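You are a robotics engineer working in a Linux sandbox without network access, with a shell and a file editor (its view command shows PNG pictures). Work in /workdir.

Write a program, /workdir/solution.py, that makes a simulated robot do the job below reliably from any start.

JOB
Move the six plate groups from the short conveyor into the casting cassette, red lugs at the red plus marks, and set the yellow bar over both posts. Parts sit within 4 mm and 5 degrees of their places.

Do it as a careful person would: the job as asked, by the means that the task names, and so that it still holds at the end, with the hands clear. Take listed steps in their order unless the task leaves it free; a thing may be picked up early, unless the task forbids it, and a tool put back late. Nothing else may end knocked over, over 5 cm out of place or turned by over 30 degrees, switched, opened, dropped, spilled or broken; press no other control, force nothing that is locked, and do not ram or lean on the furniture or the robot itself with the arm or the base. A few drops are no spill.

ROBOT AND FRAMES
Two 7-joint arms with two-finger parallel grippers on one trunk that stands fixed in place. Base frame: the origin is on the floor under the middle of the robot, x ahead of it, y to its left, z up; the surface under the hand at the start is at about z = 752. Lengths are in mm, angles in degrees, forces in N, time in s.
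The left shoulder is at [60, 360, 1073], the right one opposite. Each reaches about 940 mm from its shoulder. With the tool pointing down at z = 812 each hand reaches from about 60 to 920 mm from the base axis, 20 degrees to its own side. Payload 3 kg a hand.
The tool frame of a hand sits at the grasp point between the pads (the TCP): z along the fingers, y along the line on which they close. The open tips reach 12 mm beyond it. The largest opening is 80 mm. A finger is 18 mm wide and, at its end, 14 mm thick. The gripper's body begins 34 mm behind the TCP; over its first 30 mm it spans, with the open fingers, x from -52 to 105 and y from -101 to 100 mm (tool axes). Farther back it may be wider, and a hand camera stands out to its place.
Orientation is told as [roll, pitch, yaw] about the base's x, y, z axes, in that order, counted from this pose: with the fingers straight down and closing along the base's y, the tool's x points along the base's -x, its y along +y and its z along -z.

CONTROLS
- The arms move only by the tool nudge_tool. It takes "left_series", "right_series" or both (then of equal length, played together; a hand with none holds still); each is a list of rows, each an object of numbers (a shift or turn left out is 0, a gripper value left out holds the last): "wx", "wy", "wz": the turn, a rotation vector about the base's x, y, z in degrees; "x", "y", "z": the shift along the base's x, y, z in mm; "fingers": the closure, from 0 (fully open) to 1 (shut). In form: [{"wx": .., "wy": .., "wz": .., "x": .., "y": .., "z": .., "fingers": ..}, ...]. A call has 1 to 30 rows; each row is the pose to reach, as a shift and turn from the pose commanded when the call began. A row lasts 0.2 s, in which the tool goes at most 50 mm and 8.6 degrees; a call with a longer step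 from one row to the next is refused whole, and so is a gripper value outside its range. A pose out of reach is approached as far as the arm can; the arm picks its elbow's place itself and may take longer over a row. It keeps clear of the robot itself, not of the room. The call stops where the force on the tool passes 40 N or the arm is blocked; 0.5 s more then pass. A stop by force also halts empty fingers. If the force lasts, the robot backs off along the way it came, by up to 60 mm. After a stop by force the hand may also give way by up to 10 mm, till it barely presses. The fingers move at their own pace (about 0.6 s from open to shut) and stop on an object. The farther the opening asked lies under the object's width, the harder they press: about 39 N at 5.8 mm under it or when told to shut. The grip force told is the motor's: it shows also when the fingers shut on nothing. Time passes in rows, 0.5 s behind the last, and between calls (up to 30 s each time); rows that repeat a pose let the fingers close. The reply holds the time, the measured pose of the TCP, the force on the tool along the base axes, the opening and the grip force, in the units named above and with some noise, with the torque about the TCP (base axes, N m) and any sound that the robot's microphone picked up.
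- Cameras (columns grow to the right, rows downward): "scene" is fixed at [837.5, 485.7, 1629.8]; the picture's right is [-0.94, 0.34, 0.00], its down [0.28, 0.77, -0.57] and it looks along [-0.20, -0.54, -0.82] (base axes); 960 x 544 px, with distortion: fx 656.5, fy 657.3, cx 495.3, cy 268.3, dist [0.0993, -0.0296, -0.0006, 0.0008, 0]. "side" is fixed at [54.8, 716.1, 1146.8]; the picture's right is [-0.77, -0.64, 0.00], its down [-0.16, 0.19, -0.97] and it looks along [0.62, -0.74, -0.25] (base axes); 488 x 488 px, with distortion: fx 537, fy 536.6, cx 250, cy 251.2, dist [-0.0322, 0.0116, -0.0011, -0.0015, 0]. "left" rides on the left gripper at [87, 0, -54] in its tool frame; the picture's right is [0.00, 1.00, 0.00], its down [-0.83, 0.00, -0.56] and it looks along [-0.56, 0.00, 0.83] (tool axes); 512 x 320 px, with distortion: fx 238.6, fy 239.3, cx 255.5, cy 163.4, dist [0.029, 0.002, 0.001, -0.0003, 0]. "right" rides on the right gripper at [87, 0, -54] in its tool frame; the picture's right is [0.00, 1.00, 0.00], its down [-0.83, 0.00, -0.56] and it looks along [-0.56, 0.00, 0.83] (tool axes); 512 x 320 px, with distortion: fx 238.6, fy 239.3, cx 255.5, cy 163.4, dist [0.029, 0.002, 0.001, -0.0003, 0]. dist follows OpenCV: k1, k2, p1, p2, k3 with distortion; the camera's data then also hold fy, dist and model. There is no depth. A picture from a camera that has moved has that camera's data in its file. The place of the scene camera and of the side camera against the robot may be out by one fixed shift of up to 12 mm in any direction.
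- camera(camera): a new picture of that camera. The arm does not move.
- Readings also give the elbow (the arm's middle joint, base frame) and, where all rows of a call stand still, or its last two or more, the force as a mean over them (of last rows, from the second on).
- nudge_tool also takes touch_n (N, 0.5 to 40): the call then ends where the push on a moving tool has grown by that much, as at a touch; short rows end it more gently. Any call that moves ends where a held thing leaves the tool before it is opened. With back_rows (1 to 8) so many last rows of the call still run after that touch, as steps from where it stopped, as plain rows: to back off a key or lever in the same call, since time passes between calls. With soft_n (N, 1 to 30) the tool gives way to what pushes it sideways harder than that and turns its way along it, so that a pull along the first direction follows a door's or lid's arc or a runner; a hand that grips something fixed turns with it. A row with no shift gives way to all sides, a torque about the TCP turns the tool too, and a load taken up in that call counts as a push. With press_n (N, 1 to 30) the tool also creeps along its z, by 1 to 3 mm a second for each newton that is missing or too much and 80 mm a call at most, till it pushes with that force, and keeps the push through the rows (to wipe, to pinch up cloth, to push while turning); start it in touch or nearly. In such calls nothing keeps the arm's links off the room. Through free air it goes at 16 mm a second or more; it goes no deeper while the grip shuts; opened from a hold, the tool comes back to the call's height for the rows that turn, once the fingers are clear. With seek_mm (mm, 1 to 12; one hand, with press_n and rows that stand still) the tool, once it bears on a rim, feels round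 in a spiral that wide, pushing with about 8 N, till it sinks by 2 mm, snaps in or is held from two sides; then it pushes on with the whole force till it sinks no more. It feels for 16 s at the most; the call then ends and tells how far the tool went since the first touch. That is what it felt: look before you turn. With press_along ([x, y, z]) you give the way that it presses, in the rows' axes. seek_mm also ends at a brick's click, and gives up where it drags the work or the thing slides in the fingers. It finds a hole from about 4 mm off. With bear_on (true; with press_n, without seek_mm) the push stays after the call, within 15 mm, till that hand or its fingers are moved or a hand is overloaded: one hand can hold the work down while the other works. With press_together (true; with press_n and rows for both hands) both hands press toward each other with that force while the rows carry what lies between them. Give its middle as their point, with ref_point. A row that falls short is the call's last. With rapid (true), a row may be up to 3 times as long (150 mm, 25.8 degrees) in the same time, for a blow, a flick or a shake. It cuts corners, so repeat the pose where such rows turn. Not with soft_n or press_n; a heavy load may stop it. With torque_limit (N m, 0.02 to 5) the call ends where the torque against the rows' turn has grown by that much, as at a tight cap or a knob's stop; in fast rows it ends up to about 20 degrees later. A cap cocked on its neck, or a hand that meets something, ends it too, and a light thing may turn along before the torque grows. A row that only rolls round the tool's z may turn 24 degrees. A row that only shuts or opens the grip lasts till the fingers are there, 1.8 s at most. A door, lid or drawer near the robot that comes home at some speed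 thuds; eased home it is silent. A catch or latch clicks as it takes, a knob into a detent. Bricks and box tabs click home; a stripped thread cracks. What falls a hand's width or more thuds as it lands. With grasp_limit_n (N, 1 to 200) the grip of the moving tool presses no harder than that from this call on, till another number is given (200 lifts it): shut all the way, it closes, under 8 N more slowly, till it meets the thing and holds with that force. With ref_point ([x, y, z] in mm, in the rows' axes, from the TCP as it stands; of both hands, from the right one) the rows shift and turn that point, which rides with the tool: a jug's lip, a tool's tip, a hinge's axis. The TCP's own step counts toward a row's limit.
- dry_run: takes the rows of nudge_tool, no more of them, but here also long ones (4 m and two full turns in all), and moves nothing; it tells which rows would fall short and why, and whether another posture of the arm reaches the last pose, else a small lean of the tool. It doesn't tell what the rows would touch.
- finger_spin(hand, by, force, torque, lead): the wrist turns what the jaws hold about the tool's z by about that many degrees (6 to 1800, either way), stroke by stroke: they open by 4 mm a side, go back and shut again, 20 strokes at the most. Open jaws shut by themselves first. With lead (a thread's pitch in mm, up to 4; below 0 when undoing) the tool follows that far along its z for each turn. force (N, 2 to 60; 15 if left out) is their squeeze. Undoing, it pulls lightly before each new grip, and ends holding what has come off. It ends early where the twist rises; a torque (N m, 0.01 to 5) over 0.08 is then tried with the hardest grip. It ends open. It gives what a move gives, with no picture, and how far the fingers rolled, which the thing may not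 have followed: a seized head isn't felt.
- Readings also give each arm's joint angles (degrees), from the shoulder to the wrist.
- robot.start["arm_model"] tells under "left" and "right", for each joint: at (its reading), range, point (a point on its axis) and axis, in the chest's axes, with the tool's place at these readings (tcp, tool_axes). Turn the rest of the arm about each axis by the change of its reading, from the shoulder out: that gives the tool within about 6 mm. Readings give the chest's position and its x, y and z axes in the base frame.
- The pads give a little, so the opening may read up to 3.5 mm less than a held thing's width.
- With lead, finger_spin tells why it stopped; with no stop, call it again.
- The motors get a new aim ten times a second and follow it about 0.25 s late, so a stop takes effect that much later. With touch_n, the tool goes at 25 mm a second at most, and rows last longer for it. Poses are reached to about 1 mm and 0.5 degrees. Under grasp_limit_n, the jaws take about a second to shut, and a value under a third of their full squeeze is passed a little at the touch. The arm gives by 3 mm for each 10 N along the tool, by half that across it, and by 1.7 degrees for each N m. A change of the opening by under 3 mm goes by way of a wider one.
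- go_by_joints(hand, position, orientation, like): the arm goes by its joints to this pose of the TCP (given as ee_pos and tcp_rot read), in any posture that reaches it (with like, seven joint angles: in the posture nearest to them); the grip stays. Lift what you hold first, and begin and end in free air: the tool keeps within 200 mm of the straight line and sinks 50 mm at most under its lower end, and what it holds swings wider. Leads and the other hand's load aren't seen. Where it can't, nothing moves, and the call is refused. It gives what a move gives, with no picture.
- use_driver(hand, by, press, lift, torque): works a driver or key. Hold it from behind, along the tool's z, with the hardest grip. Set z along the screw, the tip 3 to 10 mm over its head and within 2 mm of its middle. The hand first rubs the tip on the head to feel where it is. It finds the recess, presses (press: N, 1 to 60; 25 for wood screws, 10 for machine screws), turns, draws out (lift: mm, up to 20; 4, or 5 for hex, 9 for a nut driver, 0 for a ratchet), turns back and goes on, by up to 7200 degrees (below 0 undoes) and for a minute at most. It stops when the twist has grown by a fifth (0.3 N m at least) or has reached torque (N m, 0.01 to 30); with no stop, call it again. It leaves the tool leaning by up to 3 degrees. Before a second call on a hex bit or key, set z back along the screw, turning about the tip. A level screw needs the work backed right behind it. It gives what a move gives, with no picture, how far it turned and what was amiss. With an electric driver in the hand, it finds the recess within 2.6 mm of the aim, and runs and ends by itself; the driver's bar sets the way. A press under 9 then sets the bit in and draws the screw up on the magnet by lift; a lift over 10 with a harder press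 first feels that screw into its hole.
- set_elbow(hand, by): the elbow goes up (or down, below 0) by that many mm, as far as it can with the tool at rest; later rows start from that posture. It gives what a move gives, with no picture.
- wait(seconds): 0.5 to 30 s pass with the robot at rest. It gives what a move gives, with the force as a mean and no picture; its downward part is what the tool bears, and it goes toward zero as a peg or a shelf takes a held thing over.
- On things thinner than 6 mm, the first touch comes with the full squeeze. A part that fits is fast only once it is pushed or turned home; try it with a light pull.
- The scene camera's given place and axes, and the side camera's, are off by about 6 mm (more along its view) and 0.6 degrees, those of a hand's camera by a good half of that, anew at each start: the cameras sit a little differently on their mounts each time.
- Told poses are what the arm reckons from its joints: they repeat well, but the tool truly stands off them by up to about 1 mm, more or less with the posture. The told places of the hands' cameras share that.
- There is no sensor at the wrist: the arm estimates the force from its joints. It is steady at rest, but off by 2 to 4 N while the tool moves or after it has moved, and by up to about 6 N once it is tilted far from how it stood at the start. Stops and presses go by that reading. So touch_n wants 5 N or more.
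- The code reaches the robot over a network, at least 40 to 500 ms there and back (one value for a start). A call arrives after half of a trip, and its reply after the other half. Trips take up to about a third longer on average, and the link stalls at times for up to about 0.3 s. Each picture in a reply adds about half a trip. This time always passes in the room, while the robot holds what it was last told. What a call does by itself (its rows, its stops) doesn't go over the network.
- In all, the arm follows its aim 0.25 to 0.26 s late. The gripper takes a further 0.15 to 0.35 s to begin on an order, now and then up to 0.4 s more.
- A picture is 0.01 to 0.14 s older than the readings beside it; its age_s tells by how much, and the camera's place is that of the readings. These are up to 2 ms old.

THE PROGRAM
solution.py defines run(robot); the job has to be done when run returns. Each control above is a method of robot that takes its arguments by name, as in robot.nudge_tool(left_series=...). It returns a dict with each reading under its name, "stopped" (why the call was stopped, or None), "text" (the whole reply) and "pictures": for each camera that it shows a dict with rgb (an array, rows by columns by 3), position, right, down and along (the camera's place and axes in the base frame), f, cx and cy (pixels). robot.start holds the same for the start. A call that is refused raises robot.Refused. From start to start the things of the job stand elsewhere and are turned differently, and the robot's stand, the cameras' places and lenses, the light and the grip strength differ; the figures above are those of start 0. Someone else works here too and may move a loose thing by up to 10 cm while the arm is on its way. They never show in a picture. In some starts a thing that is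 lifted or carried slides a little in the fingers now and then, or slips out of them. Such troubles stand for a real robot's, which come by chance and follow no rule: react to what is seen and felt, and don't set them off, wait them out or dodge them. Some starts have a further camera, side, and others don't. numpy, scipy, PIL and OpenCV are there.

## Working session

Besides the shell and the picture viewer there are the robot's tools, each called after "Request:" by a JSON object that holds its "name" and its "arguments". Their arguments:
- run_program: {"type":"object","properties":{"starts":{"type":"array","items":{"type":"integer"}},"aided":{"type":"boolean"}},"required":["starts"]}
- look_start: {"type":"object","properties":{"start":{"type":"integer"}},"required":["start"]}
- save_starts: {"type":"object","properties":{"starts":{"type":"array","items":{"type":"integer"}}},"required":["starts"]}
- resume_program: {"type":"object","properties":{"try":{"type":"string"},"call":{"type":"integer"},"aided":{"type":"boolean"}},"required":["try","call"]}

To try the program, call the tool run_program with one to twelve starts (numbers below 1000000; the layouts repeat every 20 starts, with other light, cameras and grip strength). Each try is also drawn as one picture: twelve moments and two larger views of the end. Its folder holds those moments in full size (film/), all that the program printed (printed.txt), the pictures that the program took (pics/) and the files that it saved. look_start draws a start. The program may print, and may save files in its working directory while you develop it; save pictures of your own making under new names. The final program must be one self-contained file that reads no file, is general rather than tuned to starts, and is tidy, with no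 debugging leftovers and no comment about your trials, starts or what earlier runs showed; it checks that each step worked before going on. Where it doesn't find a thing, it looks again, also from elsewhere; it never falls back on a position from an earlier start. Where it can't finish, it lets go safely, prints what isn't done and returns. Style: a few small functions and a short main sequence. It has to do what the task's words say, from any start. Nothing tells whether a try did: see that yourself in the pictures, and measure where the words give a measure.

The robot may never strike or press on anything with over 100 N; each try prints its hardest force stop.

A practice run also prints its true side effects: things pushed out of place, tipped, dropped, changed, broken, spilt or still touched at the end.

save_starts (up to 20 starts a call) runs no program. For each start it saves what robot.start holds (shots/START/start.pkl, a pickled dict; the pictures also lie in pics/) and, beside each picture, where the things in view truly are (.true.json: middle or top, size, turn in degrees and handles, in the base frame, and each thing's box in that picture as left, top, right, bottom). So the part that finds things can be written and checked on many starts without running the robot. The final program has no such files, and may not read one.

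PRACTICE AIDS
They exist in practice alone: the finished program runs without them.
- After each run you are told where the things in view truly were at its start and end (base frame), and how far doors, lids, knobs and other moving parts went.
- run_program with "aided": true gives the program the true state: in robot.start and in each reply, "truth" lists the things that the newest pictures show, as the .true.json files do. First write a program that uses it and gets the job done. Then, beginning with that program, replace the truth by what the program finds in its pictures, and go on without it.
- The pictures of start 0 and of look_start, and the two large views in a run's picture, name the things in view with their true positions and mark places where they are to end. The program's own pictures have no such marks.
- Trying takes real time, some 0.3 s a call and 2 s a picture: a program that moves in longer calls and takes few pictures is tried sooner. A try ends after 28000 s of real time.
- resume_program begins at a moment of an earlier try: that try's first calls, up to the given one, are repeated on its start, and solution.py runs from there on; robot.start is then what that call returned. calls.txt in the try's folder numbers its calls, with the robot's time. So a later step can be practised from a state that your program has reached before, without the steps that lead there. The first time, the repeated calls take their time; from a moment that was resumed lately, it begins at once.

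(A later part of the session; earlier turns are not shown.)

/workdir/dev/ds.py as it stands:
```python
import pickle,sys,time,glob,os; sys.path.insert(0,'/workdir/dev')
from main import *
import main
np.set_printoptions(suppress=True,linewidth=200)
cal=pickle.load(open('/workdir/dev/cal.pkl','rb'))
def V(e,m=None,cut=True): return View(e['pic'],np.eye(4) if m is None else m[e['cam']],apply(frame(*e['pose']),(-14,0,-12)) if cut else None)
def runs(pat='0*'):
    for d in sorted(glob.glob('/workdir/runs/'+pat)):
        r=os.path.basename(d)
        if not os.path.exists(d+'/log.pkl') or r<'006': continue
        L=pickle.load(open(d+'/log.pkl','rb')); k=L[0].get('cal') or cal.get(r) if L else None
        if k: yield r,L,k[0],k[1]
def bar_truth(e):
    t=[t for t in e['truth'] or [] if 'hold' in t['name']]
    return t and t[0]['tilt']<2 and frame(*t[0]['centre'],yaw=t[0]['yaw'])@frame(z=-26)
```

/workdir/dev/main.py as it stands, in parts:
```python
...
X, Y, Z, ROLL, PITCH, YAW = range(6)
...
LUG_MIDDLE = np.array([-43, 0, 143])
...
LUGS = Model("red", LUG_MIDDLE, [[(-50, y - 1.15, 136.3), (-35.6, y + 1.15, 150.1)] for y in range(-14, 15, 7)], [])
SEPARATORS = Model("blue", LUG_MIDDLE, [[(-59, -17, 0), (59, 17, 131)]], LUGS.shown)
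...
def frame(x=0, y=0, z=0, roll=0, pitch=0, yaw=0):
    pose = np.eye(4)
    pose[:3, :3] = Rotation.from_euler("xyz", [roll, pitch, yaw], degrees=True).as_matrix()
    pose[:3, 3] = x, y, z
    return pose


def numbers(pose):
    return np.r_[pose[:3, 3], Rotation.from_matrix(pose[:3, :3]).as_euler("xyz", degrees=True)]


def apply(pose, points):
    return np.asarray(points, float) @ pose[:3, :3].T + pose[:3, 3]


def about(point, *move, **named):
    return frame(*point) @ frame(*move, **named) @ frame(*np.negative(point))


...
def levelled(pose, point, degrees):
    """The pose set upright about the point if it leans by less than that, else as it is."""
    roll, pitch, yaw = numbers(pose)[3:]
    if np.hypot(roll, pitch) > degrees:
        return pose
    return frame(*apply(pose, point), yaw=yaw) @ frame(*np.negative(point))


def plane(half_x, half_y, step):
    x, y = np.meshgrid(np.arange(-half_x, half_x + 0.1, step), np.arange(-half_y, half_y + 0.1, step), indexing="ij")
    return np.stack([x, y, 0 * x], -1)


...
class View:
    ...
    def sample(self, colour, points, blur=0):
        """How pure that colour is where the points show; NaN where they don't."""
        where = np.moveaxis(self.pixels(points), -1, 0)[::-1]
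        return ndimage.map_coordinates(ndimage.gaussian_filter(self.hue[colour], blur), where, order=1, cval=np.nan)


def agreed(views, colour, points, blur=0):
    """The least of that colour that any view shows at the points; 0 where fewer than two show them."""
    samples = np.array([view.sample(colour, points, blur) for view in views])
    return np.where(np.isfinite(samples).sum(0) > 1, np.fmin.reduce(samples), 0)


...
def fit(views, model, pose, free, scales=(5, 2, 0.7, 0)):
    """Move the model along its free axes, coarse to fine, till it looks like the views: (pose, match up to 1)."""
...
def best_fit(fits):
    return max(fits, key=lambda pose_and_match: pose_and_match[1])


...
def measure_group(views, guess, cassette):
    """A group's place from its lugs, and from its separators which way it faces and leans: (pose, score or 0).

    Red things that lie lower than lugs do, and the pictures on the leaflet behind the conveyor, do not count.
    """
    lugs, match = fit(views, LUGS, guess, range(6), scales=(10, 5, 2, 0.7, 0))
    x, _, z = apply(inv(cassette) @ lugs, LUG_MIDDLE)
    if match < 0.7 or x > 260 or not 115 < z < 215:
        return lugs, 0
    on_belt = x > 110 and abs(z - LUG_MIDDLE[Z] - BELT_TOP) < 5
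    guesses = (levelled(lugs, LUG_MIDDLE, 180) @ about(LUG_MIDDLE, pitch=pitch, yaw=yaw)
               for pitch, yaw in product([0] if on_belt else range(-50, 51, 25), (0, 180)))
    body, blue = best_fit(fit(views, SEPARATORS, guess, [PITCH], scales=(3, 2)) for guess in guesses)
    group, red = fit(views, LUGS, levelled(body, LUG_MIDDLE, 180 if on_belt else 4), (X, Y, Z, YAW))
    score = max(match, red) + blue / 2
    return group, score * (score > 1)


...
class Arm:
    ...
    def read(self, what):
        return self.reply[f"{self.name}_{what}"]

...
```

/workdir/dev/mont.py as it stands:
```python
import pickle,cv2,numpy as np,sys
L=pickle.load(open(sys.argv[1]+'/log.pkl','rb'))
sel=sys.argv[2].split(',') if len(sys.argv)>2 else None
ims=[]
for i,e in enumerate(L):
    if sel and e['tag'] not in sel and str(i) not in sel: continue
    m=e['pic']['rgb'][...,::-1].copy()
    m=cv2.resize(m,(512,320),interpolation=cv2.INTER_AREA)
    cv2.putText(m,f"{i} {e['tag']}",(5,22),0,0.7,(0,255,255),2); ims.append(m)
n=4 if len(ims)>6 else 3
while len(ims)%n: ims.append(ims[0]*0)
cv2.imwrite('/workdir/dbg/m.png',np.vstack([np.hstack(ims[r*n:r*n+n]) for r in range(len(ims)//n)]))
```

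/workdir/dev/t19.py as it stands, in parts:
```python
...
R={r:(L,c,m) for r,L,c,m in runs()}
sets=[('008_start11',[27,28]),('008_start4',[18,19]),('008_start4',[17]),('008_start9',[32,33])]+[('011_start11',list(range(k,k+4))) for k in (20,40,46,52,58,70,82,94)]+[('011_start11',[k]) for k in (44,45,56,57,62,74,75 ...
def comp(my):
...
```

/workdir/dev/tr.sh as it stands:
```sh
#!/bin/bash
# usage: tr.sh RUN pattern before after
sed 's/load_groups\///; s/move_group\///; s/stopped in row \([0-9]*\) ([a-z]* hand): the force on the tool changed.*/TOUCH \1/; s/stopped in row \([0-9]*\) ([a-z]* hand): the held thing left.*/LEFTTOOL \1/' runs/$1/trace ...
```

Request:
{"name": "run_program", "arguments": {"starts": [0,1,3], "aided": true}}

```text
start 0: the program ran to its end; ended at 1320 s after 352 calls; force stops 0; side effects: none; picture: runs/014_start0/film.png
truly, at the start (base frame, mm): red-tipped plate group middle [765.0, 250.0, 873.0], turned 0.0 degrees; red-tipped plate group middle [765.0, 150.0, 873.0], turned 0.0 degrees; red-tipped plate group middle [765.0, 50.0, 873.0], turned 0.0 degrees; red-tipped plate group middle [762.0, -49.0, 873.0], turned 1.0 degrees; red-tipped plate group middle [765.0, -150.0, 873.0], turned 0.0 degrees; red-tipped plate group middle [765.0, -250.0, 873.0], turned 0.0 degrees; hold-down bar middle [440.0, -13.0, 766.0], turned -92.0 degrees; cell link middle [575.0, 495.0, 751.0], turned 0.0 degrees; cell link middle [575.0, 545.0, 751.0], turned 0.0 degrees; cell link middle [575.0, 595.0, 751.0], turned 0.0 degrees; motorcycle battery cover middle [695.0, 595.0, 753.0], turned -90.0 degrees; leaflet middle [976.0, 0.0, 1073.0], turned -90.0 degrees; blue lead middle [590.0, -522.0, 749.0]; blue connector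 middle [725.0, -520.0, 756.0], turned 180.0 degrees; cell link middle [575.0, 645.0, 751.0], turned 0.0 degrees
truly, at the end (base frame, mm): red-tipped plate group middle [575.0, 201.0, 827.0], turned 0.0 degrees; red-tipped plate group middle [575.0, 121.0, 827.0], turned -180.0 degrees; red-tipped plate group middle [574.0, 41.0, 827.0], turned 0.0 degrees; red-tipped plate group middle [574.0, -40.0, 827.0], turned 180.0 degrees; red-tipped plate group middle [659.0, -161.0, 876.0], turned -3.0 degrees; red-tipped plate group middle [575.0, -199.0, 827.0], turned 180.0 degrees; hold-down bar middle [406.0, -13.0, 766.0], turned -90.0 degrees; blue connector middle [455.0, -520.0, 756.0], turned 0.0 degrees; red connector middle [445.0, -575.0, 756.0], turned 0.0 degrees; push-in vent plug middle [480.0, 633.0, 758.0], turned -90.0 degrees
Looking again: the right hand was stopped: DROP by the wrapper
Looking again: the right hand was stopped: DROP by the wrapper
Looking again: the left hand was stopped: DROP by the wrapper
Looking again: the left hand was stopped: DROP by the wrapper
Looking again: the left hand was stopped: DROP by the wrapper
Looking again: the looks at a group do not agree
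Looking again: the right hand was stopped: DROP by the wrapper
Looking again: not all six groups are to be seen
Looking again: not all six groups are to be seen
Looking again: not all six groups are to be seen
Looking again: not all six groups are to be seen
Looking again: not all six groups are to be seen
Looking again: not all six groups are to be seen
Looking again: not all six groups are to be seen
Not done: not all groups sit in the cassette, and the bar is not set.
cpu 501 pictures 101

start 1: the program ran to its end; ended at 1145 s after 315 calls; force stops 0; side effects: none; picture: runs/014_start1/film.png
truly, at the start (base frame, mm): red-tipped plate group middle [665.0, 100.0, 873.0], turned 0.0 degrees; red-tipped plate group middle [665.0, 0.0, 873.0], turned 0.0 degrees; red-tipped plate group middle [665.0, -100.0, 873.0], turned 0.0 degrees; red-tipped plate group middle [663.0, -199.0, 873.0], turned 0.0 degrees; red-tipped plate group middle [665.0, -300.0, 873.0], turned 0.0 degrees; red-tipped plate group middle [665.0, -400.0, 873.0], turned 0.0 degrees; hold-down bar middle [346.0, -185.0, 766.0], turned -88.0 degrees; leaflet middle [879.0, -142.0, 1073.0], turned -90.0 degrees; cell link middle [475.0, 345.0, 751.0], turned 0.0 degrees; blue connector middle [355.0, -670.0, 756.0], turned 0.0 degrees
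truly, at the end (base frame, mm): red-tipped plate group middle [665.0, 103.0, 875.0], turned -1.0 degrees; red-tipped plate group middle [566.0, 35.0, 868.0], turned -7.0 degrees; red-tipped plate group middle [665.0, -100.0, 873.0], turned 0.0 degrees; red-tipped plate group middle [476.0, -190.0, 827.0], turned -180.0 degrees; red-tipped plate group middle [666.0, -299.0, 873.0], turned 0.0 degrees; red-tipped plate group middle [476.0, -351.0, 827.0], turned -180.0 degrees; hold-down bar middle [305.0, -187.0, 766.0], turned -90.0 degrees; push-in vent plug middle [380.0, 483.0, 758.0], turned -90.0 degrees; cell link middle [475.0, 495.0, 751.0], turned 0.0 degrees; cell link middle [475.0, 545.0, 751.0], turned 0.0 degrees; cell link middle [475.0, 445.0, 751.0], turned 0.0 degrees
Looking again: the right hand was stopped: DROP by the wrapper
Looking again: the right hand was stopped: DROP by the wrapper
Looking again: the left hand was stopped: DROP by the wrapper
Looking again: a group is not where it was
Looking again: the left hand fell short of its aim
Looking again: the left hand fell short of its aim
Looking again: a group is not where it was
Looking again: the left hand fell short of its aim
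Looking again: the left hand fell short of its aim
Looking again: a group is not where it was
Looking again: the left hand fell short of its aim
Looking again: a group is not where it was
Looking again: a group is not where it was
Looking again: a group is not where it was
Not done: not all groups sit in the cassette, and the bar is not set.
cpu 524 pictures 97

start 3: the program ran to its end; ended at 1020 s after 331 calls; force stops 0; side effects: none; picture: runs/014_start3/film.png
truly, at the start (base frame, mm): red-tipped plate group middle [665.0, 150.0, 873.0], turned 0.0 degrees; red-tipped plate group middle [665.0, 50.0, 873.0], turned 0.0 degrees; red-tipped plate group middle [665.0, -50.0, 873.0], turned 0.0 degrees; red-tipped plate group middle [665.0, -150.0, 873.0], turned 0.0 degrees; red-tipped plate group middle [665.0, -250.0, 873.0], turned 0.0 degrees; red-tipped plate group middle [665.0, -350.0, 873.0], turned 0.0 degrees; hold-down bar middle [327.0, -141.0, 766.0], turned -90.0 degrees; leaflet middle [869.0, -109.0, 1073.0], turned -90.0 degrees; cell link middle [475.0, 395.0, 751.0], turned 0.0 degrees
truly, at the end (base frame, mm): red-tipped plate group middle [475.0, 99.0, 827.0], turned 0.0 degrees; red-tipped plate group middle [474.0, 19.0, 827.0], turned 180.0 degrees; red-tipped plate group middle [475.0, -59.0, 827.0], turned 0.0 degrees; red-tipped plate group middle [476.0, -140.0, 827.0], turned 180.0 degrees; red-tipped plate group middle [475.0, -219.0, 827.0], turned 0.0 degrees; red-tipped plate group middle [475.0, -300.0, 827.0], turned -180.0 degrees; hold-down bar middle [475.0, -99.0, 914.0], turned -90.0 degrees; push-in vent plug middle [380.0, 532.0, 758.0], turned -90.0 degrees; blue connector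 middle [355.0, -620.0, 756.0], turned 0.0 degrees; cell link middle [475.0, 495.0, 751.0], turned 0.0 degrees; cell link middle [475.0, 545.0, 751.0], turned 0.0 degrees; cell link middle [475.0, 445.0, 751.0], turned 0.0 degrees; cell link middle [475.0, 595.0, 751.0], turned 0.0 degrees
Looking again: the right hand was stopped: DROP by the wrapper
Looking again: the right hand was stopped: DROP by the wrapper
Looking again: the left hand was stopped: DROP by the wrapper
Looking again: the left hand was stopped: DROP by the wrapper
Looking again: the right hand was stopped: DROP by the wrapper
Looking again: the right hand was stopped: stopped in row 9 (right hand): the held thing left the tool; the commanded pose is now the measured one
Looking again: the right hand was stopped: DROP by the wrapper
Done: six groups sit in the cassette and the bar lies over both posts.
cpu 303 pictures 88
```

```bash
cd /workdir; for s in 0 1 3; do echo == $s; grep -A9 'DROP at' runs/014_start$s/trace.txt | awk '/DROP at/{if(l)print l; l=$0; n=0} /picture/{n=9} /truth/{if(n<9){t=$0; sub(/.*red-., /,"",t); l=l" -> "t}} END{print l}' | cut -c1-170; done; python dev/mont.py runs/014_start0 $(grep 'picture.*load_groups$' runs/014_start0/trace.txt | tail -4 | awk '{printf "%s,",$4}'); cp dbg/m.png dbg/m0.png;  python dev/mont.py runs/014_start1 $(grep 'picture' runs/014_start1/trace.txt | tail -6 | awk '{printf "%s,",$4}'); python -c "
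import cv2,numpy as np
cv2.imwrite('/workdir/dbg/m.png',np.vstack([cv2.imread('/workdir/dbg/m0.png'),cv2.imread('/workdir/dbg/m.png')]))"
```

```text
== 0
   DROP at [ 85. -48. 239.] -> (669.0, -48.0, 876.0), 2.0, 3)
   DROP at [  67. -206.  205.] -> (766.0, -149.0, 873.0), 0.0, 0) -> (650.0, -208.0, 877.0), 17.0, 4)
   DROP at [106. 149. 239.] -> (702.0, 152.0, 876.0), -3.0, 2)
   DROP at [ 85.  49. 239.] -> (666.0, 49.0, 876.0), 0.0, 3)
   DROP at [106. 249. 245.] -> (656.0, 250.0, 864.0), -3.0, 21)
   DROP at [  78. -144.  224.] -> (659.0, -161.0, 876.0), -3.0, 10)
== 1
   DROP at [ 92. -49. 239.] -> (569.0, -199.0, 876.0), 1.0, 3)
   DROP at [  72. -217.  215.] -> (666.0, -299.0, 873.0), 0.0, 0) -> (549.0, -361.0, 877.0), 15.0, 4)
   DROP at [ 83. 146. 234.] -> (665.0, 103.0, 875.0), -1.0, 4) -> (566.0, 35.0, 868.0), -7.0, 35)
== 3
   DROP at [106. -51. 239.] -> (593.0, -153.0, 876.0), 2.0, 2)
   DROP at [  72. -217.  215.] -> (560.0, -322.0, 877.0), 12.0, 3)
   DROP at [ 78. 140. 224.] -> (563.0, 42.0, 877.0), -7.0, 3)
   DROP at [ 92. 250. 245.] -> (549.0, 150.0, 864.0), -11.0, 14)
   DROP at [ 78.  46. 224.] -> (568.0, -59.0, 878.0), 9.0, 7) -> (566.0, -50.0, 876.0), 12.0, 3)
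   DROP at [  83. -149.  234.] -> (577.0, -244.0, 877.0), -3.0, 4) -> (577.0, -247.0, 876.0), -4.0, 3)
```

View /workdir/dbg/m.png

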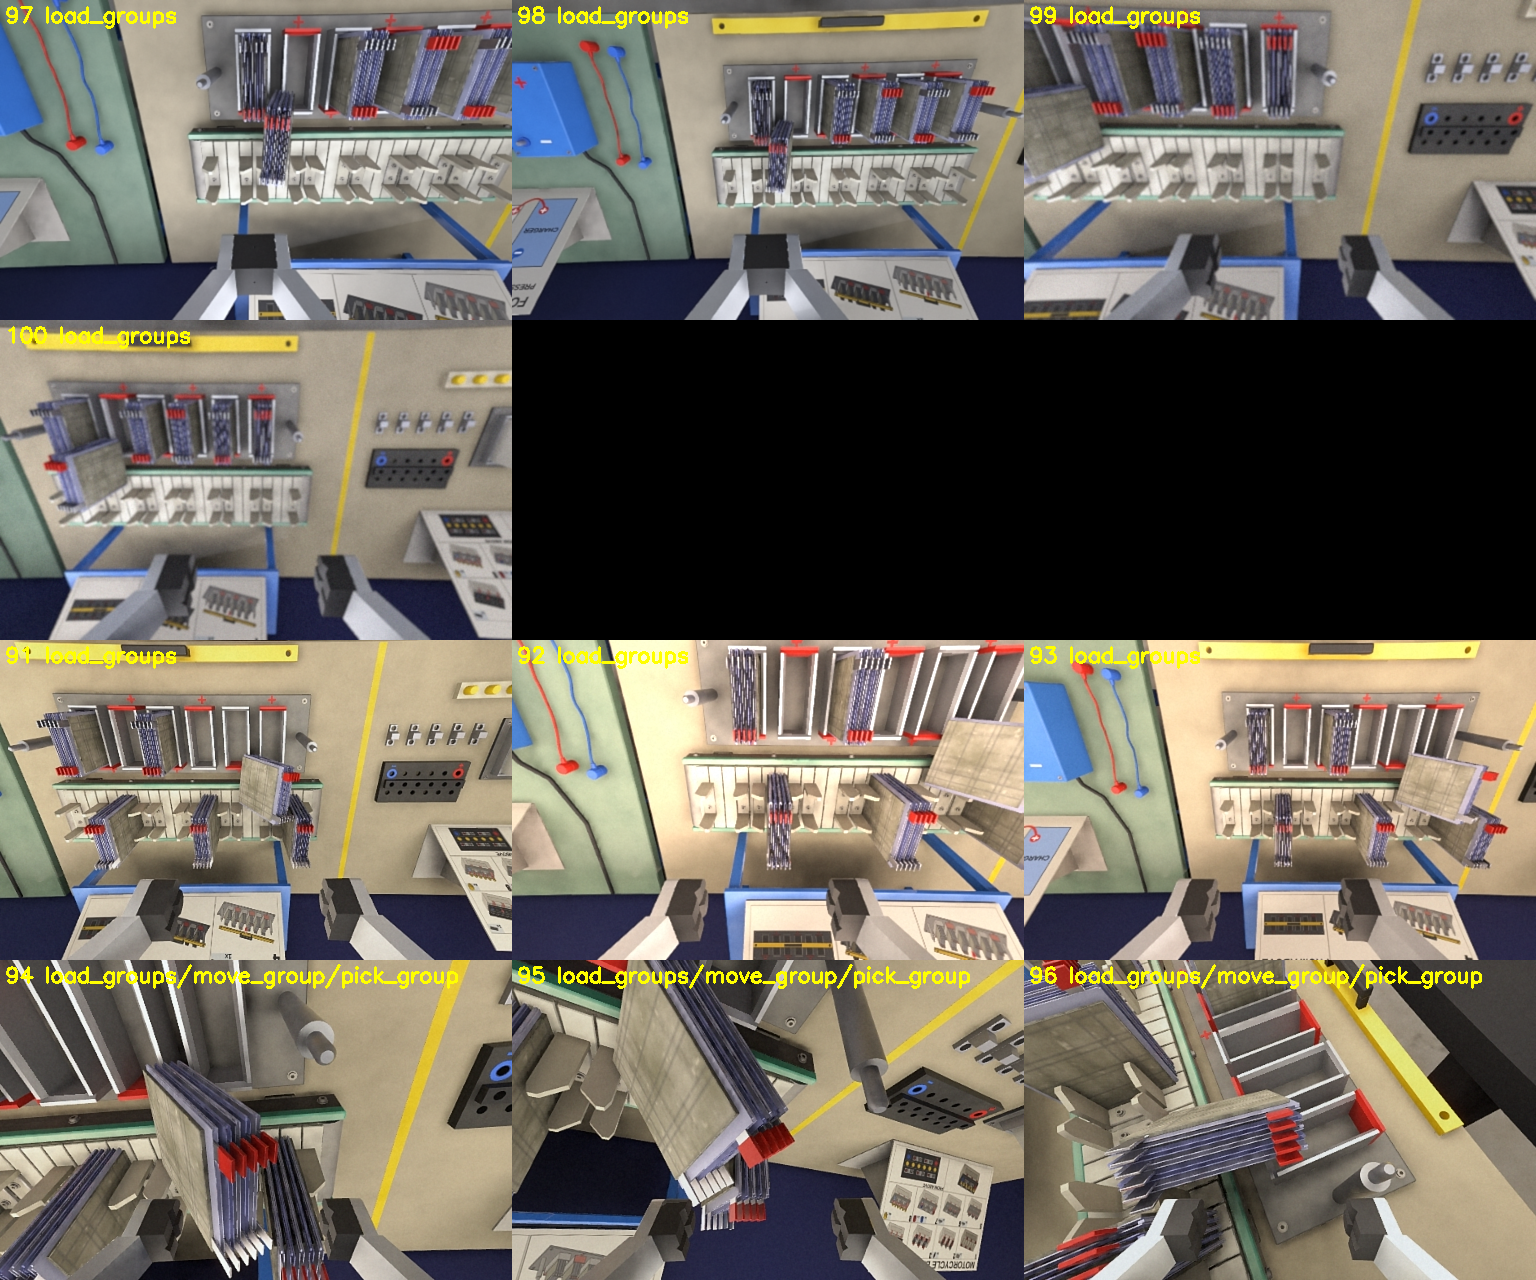

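```bash
cd /workdir/dev; cat > t16.py <<'E'
from ds import *
R={r:(L,c,m) for r,L,c,m in runs('014*')}
L,c,m=R['014_start0']
T=frame(659,-161,876,roll=10,yaw=-3)@frame(z=-75.5); lug=apply(T,LUG_MIDDLE)
for i in (85,89,93,97):
    views=[V(e,m) for e in L[i:i+4]]
    print(i,lug.round(),[v.sample('red',[lug],2).round(2)[0].item().__round__(2) for v in views])
    heights = np.arange(108, 210, 6)[:, None] * (0, 0, 1)
    spots = apply(c, plane(240, 420, 4)[:, :, None] + heights + (20, 0, 0))
    red = agreed(views, "red", spots, blur=2)
    peaks = (red == ndimage.maximum_filter(red, 9)) & (red > 0.15)
    for s,q in zip(spots[peaks],red[peaks]):
        if norm(s-lug)<40:
            guesses = [frame(*s, yaw=yaw) @ frame(*-LUG_MIDDLE) for yaw in range(0, 180, 45)]
            p,k=best_fit(fit(views, LUGS, guess, (X, Y, Z, YAW), scales=(10, 5, 2)) for guess in guesses)
            p2,k2=fit(views,LUGS,p,range(6),scales=(10,5,2,.7,0))
            print('  ',(s-lug).round(),q.round(2),'->',(apply(p,LUG_MIDDLE)-lug).round(),round(k,2),'->',(apply(p2,LUG_MIDDLE)-lug).round(),numbers(p2)[3:].round(),round(k2,2))
    p,k=fit(views,LUGS,T,range(6)); print('  from truth',(apply(p,LUG_MIDDLE)-lug).round(1),numbers(p)[3:].round(),round(k,2),[round(fit([v],LUGS,p,(X,Y),scales=(0,))[1],2) for v in views])
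E
python t16.py 2>&1 | sed 's/np.float64//g'; cd ..; dev/tr.sh 014_start1 'DROP at \[ 83' 0 400 | grep -E 'group (find|pick)|pick_group/measure_group/measure_group/fit|pick_group [lr]' | head -22 | sed 's/measure_group\///g' | cut -c1-150
```

```text
85 [ 615. -170.  942.] [nan, 1.21, 0.59, 0.49]
   [-1.  3. 14.] 0.53 -> [1. 0. 1.] 0.79 -> [1. 0. 0.] [-4. -6. -5.] 0.95
  from truth [1.2 0.8 0.4] [-0. -4. -5.] 0.93 [0, (0.96), (0.96), (0.86)]
89 [ 615. -170.  942.] [0.55, 0.49, nan, 1.17]
   [-1. -9.  2.] 0.53 -> [0. 0. 2.] 0.78 -> [1. 1. 2.] [14. -6. -3.] 0.92
  from truth [0.7 1.4 1.5] [14. -6. -3.] 0.92 [(0.88), (0.92), (1.0), (0.94)]
93 [ 615. -170.  942.] [nan, 1.21, 0.62, 0.57]
   [-1. -5.  8.] 0.63 -> [ 2. -3. -4.] 0.73 -> [1. 1. 1.] [11. -7. -4.] 0.88
   [  7.  -9. -22.] 0.63 -> [ 2. -3. -4.] 0.73 -> [1. 1. 1.] [11. -7. -4.] 0.88
  from truth [1.5 0.7 1.3] [11. -8. -4.] 0.88 [0, (0.97), (0.85), (0.86)]
97 [ 615. -170.  942.] [0.52, 0.47, nan, 1.17]
   [-1. -1.  8.] 0.48 -> [ 2. -2. -3.] 0.7 -> [1. 1. 2.] [15. -7. -3.] 0.91
   [ 11.  -9. -28.] 0.48 -> [ 2. -2. -2.] 0.7 -> [1. 1. 2.] [15. -8. -3.] 0.91
  from truth [1.4 1.2 2.1] [15. -8. -3.] 0.92 [(0.91), (0.91), 0, (0.97)]
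   group find_groups/measure_group 1.30 centre [476.6, -352.1, 828.3] [0.0, 0.0, -178.7]
   group find_groups/measure_group 1.39 centre [475.6, -190.5, 828.8] [0.0, 0.0, 179.8]
   group find_groups/measure_group 1.30 centre [476.6, -352.1, 828.3] [0.0, 0.0, -178.7]
   group find_groups/measure_group 1.01 centre [563.3, 76.9, 836.8] [-1.2, 4.6, -4.3]
   group find_groups/measure_group 1.42 centre [663.0, -99.3, 874.5] [0.0, 0.0, 1.8]
   group find_groups/measure_group 1.13 centre [663.1, 107.3, 874.6] [0.0, 0.0, -2.3]
   group find_groups/measure_group 1.35 centre [664.7, -299.2, 874.9] [0.0, 0.0, 0.4]
   group find_groups/measure_group 1.35 centre [664.7, -299.2, 874.9] [0.0, 0.0, 0.4]
   group find_groups/measure_group 1.13 centre [663.1, 107.3, 874.6] [0.0, 0.0, -2.3]
452.3 #135 pick_group right n15 [400.1, -520.1, 1180.4] [0.0, 0.2, 0.1] F [-0.4, -1.3, 0.6] gap 51.9 0.2  
454.3 #136 pick_group left n4 [399.8, 520.3, 1180.1] [0.2, 0.3, -0.1] F [-0.7, 0.0, -1.3] gap 60.3 0.0  
458.9 #137 pick_group left n20 [523.9, 81.0, 966.7] [-0.2, -0.3, -4.3] F [-1.2, 1.9, 0.6] gap 60.3 0.1  
   fit pick_group/fit red 0.86 centre [557.8, 104.1, 853.1] [5.1, 0.4, 28.4] moved [-17.2, 30.6, 13.3, 5.1, 0.4, 32.7]
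   fit pick_group/fit red 0.78 centre [587.2, 110.9, 879.3] [0.9, -27.7, 26.4] moved [1.2, -2.1, -2.3, 0.0, 0.0, -1.7]
   group pick_group/measure_group 1.12 centre [587.2, 110.9, 879.3] [0.9, -27.7, 26.4]
464.0 #139 pick_group left n17 [500.7, 65.2, 970.9] [1.1, -27.5, 26.4] F [-0.4, 2.2, 4.7] gap 60.3 0.0  
   fit pick_group/fit red 0.91 centre [567.9, 148.9, 904.0] [-12.5, -45.9, 70.7] moved [31.0, 67.2, 28.2, 7.4, -23.4, 32.4]
   fit pick_group/fit red 0.84 centre [543.6, 120.5, 852.4] [0.0, 0.0, 69.0] moved [-0.6, -1.1, 0.9, 0.0, 0.0, -1.7]
   group pick_group/measure_group 1.08 centre [543.6, 120.5, 852.4] [0.0, 0.0, 69.0]
469.1 #141 pick_group left n18 [527.2, 79.0, 979.0] [0.0, 0.0, 69.2] F [-2.1, 0.4, 1.2] gap 60.3 0.0  
   fit pick_group/fit red 0.38 centre [526.0, 179.3, 770.2] [26.6, 8.2, 72.7] moved [36.8, 70.6, -73.6, 26.6, 8.2, 3.7]
   group find_groups/measure_group 1.38 centre [476.0, -190.4, 828.2] [0.0, 0.0, 179.6]
```

```bash
cd /workdir/dev; python - <<'E'
s=open('main.py').read()
def rep(a,b):
    global s
    assert s.count(a)==1,(s.count(a),a); s=s.replace(a,b)
rep('''    guesses = (levelled(lugs, LUG_MIDDLE, 180) @ about(LUG_MIDDLE, pitch=pitch, yaw=yaw)
               for pitch, yaw in product([0] if on_belt else range(-50, 51, 25), (0, 180)))
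    body, blue = best_fit(fit(views, SEPARATORS, guess, [PITCH], scales=(3, 2)) for guess in guesses)
''','''    leans = [(0, 0)] if on_belt else product((0, numbers(lugs)[ROLL]), (-25, 0, 25))
    guesses = (levelled(lugs, LUG_MIDDLE, 180) @ about(LUG_MIDDLE, 0, 0, 0, *lean) @ about(LUG_MIDDLE, yaw=yaw)
               for lean, yaw in product(leans, (0, 180)))
    body, blue = best_fit(fit(views, SEPARATORS, guess, (ROLL, PITCH), scales=(3, 2)) for guess in guesses)
''')
open('main.py','w').write(s)
E
cat > t26.py <<'E'
from ds import *
import main
_f=main.fit; rec=[]
def spy(v,mod,p,free,**k):
    r=_f(v,mod,p,free,**k); rec.append((mod.colour,r[1],r[0])); return r
main.fit=spy
def strays(c,es):
    TT={tuple(t['centre']):t for e in es for t in e['truth'] if 'plate group' in t['name']}.values()
    return [t for t in TT if not ((abs((p:=apply(inv(c),t['centre']))[0]-190)<15 and t['tilt']<2) or (abs(p[0])<5 and abs(p[2]-75)<3))]
n=0; done=set()
for r,L,c,m in [*runs('011_start11'),*runs('014*')]:
    for i,e in enumerate(L):
        tags=[x['tag'] for x in L[i:i+4]]; over=tags==['load_groups']*4 and (L[i-1]['tag']!='load_groups' or (r=='014_start0' and i in(89,93,97)))
        close=e['tag'].endswith('pick_group') and L[i-1]['tag']!=e['tag']
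        if not(over or close): continue
        es=L[i:i+4] if over else [e]
        for t in strays(c,es):
            g0=frame(*e['pose'])@frame(45,0,-202)
            if close and norm(apply(g0,(0,0,75.5))-t['centre'])>60: continue
            key=(r,tuple(t['centre']),over,i if r=='014_start0' else 0)
            if key in done: continue
            done.add(key); n+=1
            if n%2!=int(sys.argv[1]): continue
            views=[V(x,m) for x in es]
            if over:
                k=t['tilt']; g0,_=best_fit(_f(views,LUGS,frame(*t['centre'],a,b,t['yaw'])@frame(z=-75.5),(X,Y,Z,YAW),scales=(5,2)) for a,b in ((k,0),(-k,0),(0,k),(0,-k))[:4 if k>4 else 1]); g0=levelled(g0,LUG_MIDDLE,180)
            rec.clear(); g,s=measure_group(views,g0,c)
            B=[x for x in rec if x[0]=='blue']; b=[max([x[1] for x in B[k::2]],default=0) for k in (0,1)]
            print('over ' if over else 'close',r[2:].replace('start',''),i,f"s {s:.2f} lug {rec[0][1]:.2f} roll {numbers(rec[0][2])[3]:3.0f} blue {b[0]:.2f}/{b[1]:.2f} err {norm(apply(g,(0,0,75.5))-t['centre']):4.1f}",round((numbers(g)[5]-t['yaw']+180)%360-180),'lean',numbers(g)[3:5].round().astype(int),t['tilt'])
E
for k in 0 1; do OMP_NUM_THREADS=1 python t26.py $k > /tmp/o$k.txt 2>&1 & done; wait; cat /tmp/o[01].txt | sort -k1,2 -k3,3n
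```

```text
close 1_11 44 s 1.25 lug 0.92 roll   0 blue 0.67/0.01 err  1.2 1 lean [0 0] 0
close 1_11 56 s 1.27 lug 0.88 roll   1 blue 0.77/0.01 err  0.9 0 lean [0 0] 0
close 1_11 62 s 1.26 lug 0.90 roll   1 blue 0.73/0.01 err  1.1 0 lean [0 0] 0
close 1_11 74 s 1.22 lug 0.88 roll   0 blue 0.68/0.01 err  1.0 0 lean [0 0] 0
close 1_11 86 s 1.25 lug 0.90 roll   1 blue 0.70/0.14 err  1.2 0 lean [0 0] 0
close 1_11 98 s 1.26 lug 0.90 roll   1 blue 0.73/0.00 err  1.5 -1 lean [0 0] 0
close 4_0 21 s 1.35 lug 0.98 roll   0 blue 0.75/0.25 err  1.8 0 lean [0 4] 3
close 4_0 31 s 1.28 lug 0.97 roll   1 blue 0.62/0.31 err  1.6 0 lean [1 4] 4
close 4_0 39 s 1.34 lug 0.94 roll   0 blue 0.80/0.21 err  3.9 -1 lean [0 0] 2
close 4_0 51 s 1.34 lug 0.95 roll   1 blue 0.78/0.30 err 14.6 0 lean [ 0 -7] 3
close 4_0 60 s 1.21 lug 0.89 roll   3 blue 0.65/0.46 err 49.5 -1 lean [ 0 17] 21
close 4_0 68 s 1.23 lug 0.90 roll   2 blue 0.65/0.43 err  1.9 -1 lean [  1 -20] 21
close 4_1 21 s 1.36 lug 0.97 roll  -0 blue 0.77/0.30 err  5.6 0 lean [0 0] 3
close 4_1 29 s 1.31 lug 0.96 roll   1 blue 0.70/0.51 err  0.6 1 lean [1 4] 4
close 4_1 37 s 1.10 lug 0.75 roll  16 blue 0.60/0.29 err 84.1 35 lean [  5 -27] 35
close 4_3 21 s 1.35 lug 0.96 roll   1 blue 0.77/0.23 err  4.0 0 lean [0 0] 2
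close 4_3 29 s 1.33 lug 0.97 roll   1 blue 0.72/0.36 err  4.4 -1 lean [0 0] 3
close 4_3 38 s 1.34 lug 0.97 roll  -0 blue 0.74/0.30 err  1.7 0 lean [0 4] 3
close 4_3 49 s 1.22 lug 0.94 roll   4 blue 0.55/0.44 err  2.7 -1 lean [  1 -15] 14
close 4_3 60 s 1.31 lug 0.97 roll   1 blue 0.69/0.22 err 16.5 0 lean [ 0 -8] 3
close 4_3 65 s 1.33 lug 0.97 roll   1 blue 0.72/0.27 err 16.8 0 lean [ 0 -9] 3
close 4_3 74 s 1.35 lug 0.97 roll   0 blue 0.75/0.28 err  4.7 0 lean [0 0] 3
over  1_11 20 s 1.23 lug 0.79 roll   7 blue 0.87/0.64 err  2.7 0 lean [0 0] 0
over  1_11 40 s 1.14 lug 0.84 roll   9 blue 0.62/0.37 err 30.6 -8 lean [  7 -18] 0
over  1_11 40 s 1.30 lug 0.98 roll  -4 blue 0.65/0.30 err 11.8 -1 lean [-4  8] 0
over  1_11 52 s 1.36 lug 0.97 roll  -7 blue 0.78/0.43 err  7.2 -1 lean [-3  5] 0
over  1_11 58 s 1.31 lug 0.98 roll  -5 blue 0.66/0.24 err  1.9 -1 lean [0 0] 0
over  1_11 70 s 1.16 lug 0.85 roll  10 blue 0.62/0.44 err  2.7 0 lean [0 0] 0
over  1_11 70 s 1.31 lug 0.97 roll  -4 blue 0.68/0.32 err 10.6 -1 lean [-2  7] 0
over  1_11 82 s 1.31 lug 0.95 roll -12 blue 0.71/0.27 err  2.6 -1 lean [0 0] 0
over  1_11 94 s 1.30 lug 0.97 roll  -5 blue 0.66/0.24 err  2.3 -1 lean [0 0] 0
over  4_0 17 s 1.40 lug 0.98 roll  -1 blue 0.86/0.49 err  4.4 -1 lean [0 0] 3
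over  4_0 27 s 1.32 lug 0.98 roll   5 blue 0.69/0.34 err 10.0 2 lean [3 9] 4
over  4_0 35 s 1.27 lug 0.90 roll   0 blue 0.76/0.31 err  3.6 0 lean [0 0] 2
over  4_0 47 s 1.38 lug 0.95 roll   2 blue 0.86/0.48 err  5.4 0 lean [0 0] 3
over  4_0 56 s 1.29 lug 0.97 roll  -7 blue 0.64/0.27 err 37.5 1 lean [5 6] 21
over  4_0 64 s 1.23 lug 0.97 roll -14 blue 0.53/0.24 err 12.2 5 lean [-14 -22] 21
over  4_0 73 s 1.34 lug 0.94 roll  14 blue 0.80/0.26 err  4.1 1 lean [11  1] 10
over  4_0 89 s 1.32 lug 0.92 roll  14 blue 0.82/0.26 err  4.5 1 lean [12  1] 10
over  4_0 93 s 1.26 lug 0.88 roll  11 blue 0.77/0.30 err  6.2 2 lean [13  3] 10
over  4_0 97 s 1.27 lug 0.91 roll  15 blue 0.72/0.32 err  4.0 1 lean [11  1] 10
over  4_1 17 s 1.40 lug 0.97 roll  -1 blue 0.85/0.32 err  4.6 0 lean [0 0] 3
over  4_1 25 s 1.31 lug 0.97 roll   6 blue 0.67/0.28 err  8.7 2 lean [2 9] 4
over  4_1 33 s 1.10 lug 0.84 roll   7 blue 0.32/0.21 err  4.8 -1 lean [0 0] 4
over  4_1 33 s 1.30 lug 0.98 roll -35 blue 0.65/0.17 err  6.8 0 lean [-39  -3] 35
over  4_3 17 s 1.41 lug 0.98 roll  -1 blue 0.84/0.23 err  3.9 0 lean [0 0] 2
over  4_3 25 s 1.29 lug 0.97 roll   7 blue 0.66/0.27 err  4.4 3 lean [2 5] 3
over  4_3 34 s 1.33 lug 0.94 roll   3 blue 0.79/0.29 err  4.4 0 lean [0 0] 3
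over  4_3 45 s 1.31 lug 0.98 roll  -1 blue 0.66/0.28 err  6.0 0 lean [  2 -10] 14
over  4_3 56 s 1.40 lug 0.97 roll  -1 blue 0.86/0.30 err  4.6 1 lean [0 0] 3
over  4_3 61 s 1.39 lug 0.97 roll  -0 blue 0.85/0.24 err  4.3 -1 lean [0 0] 3
over  4_3 70 s 1.31 lug 0.89 roll   5 blue 0.84/0.36 err  4.4 0 lean [0 0] 3
```

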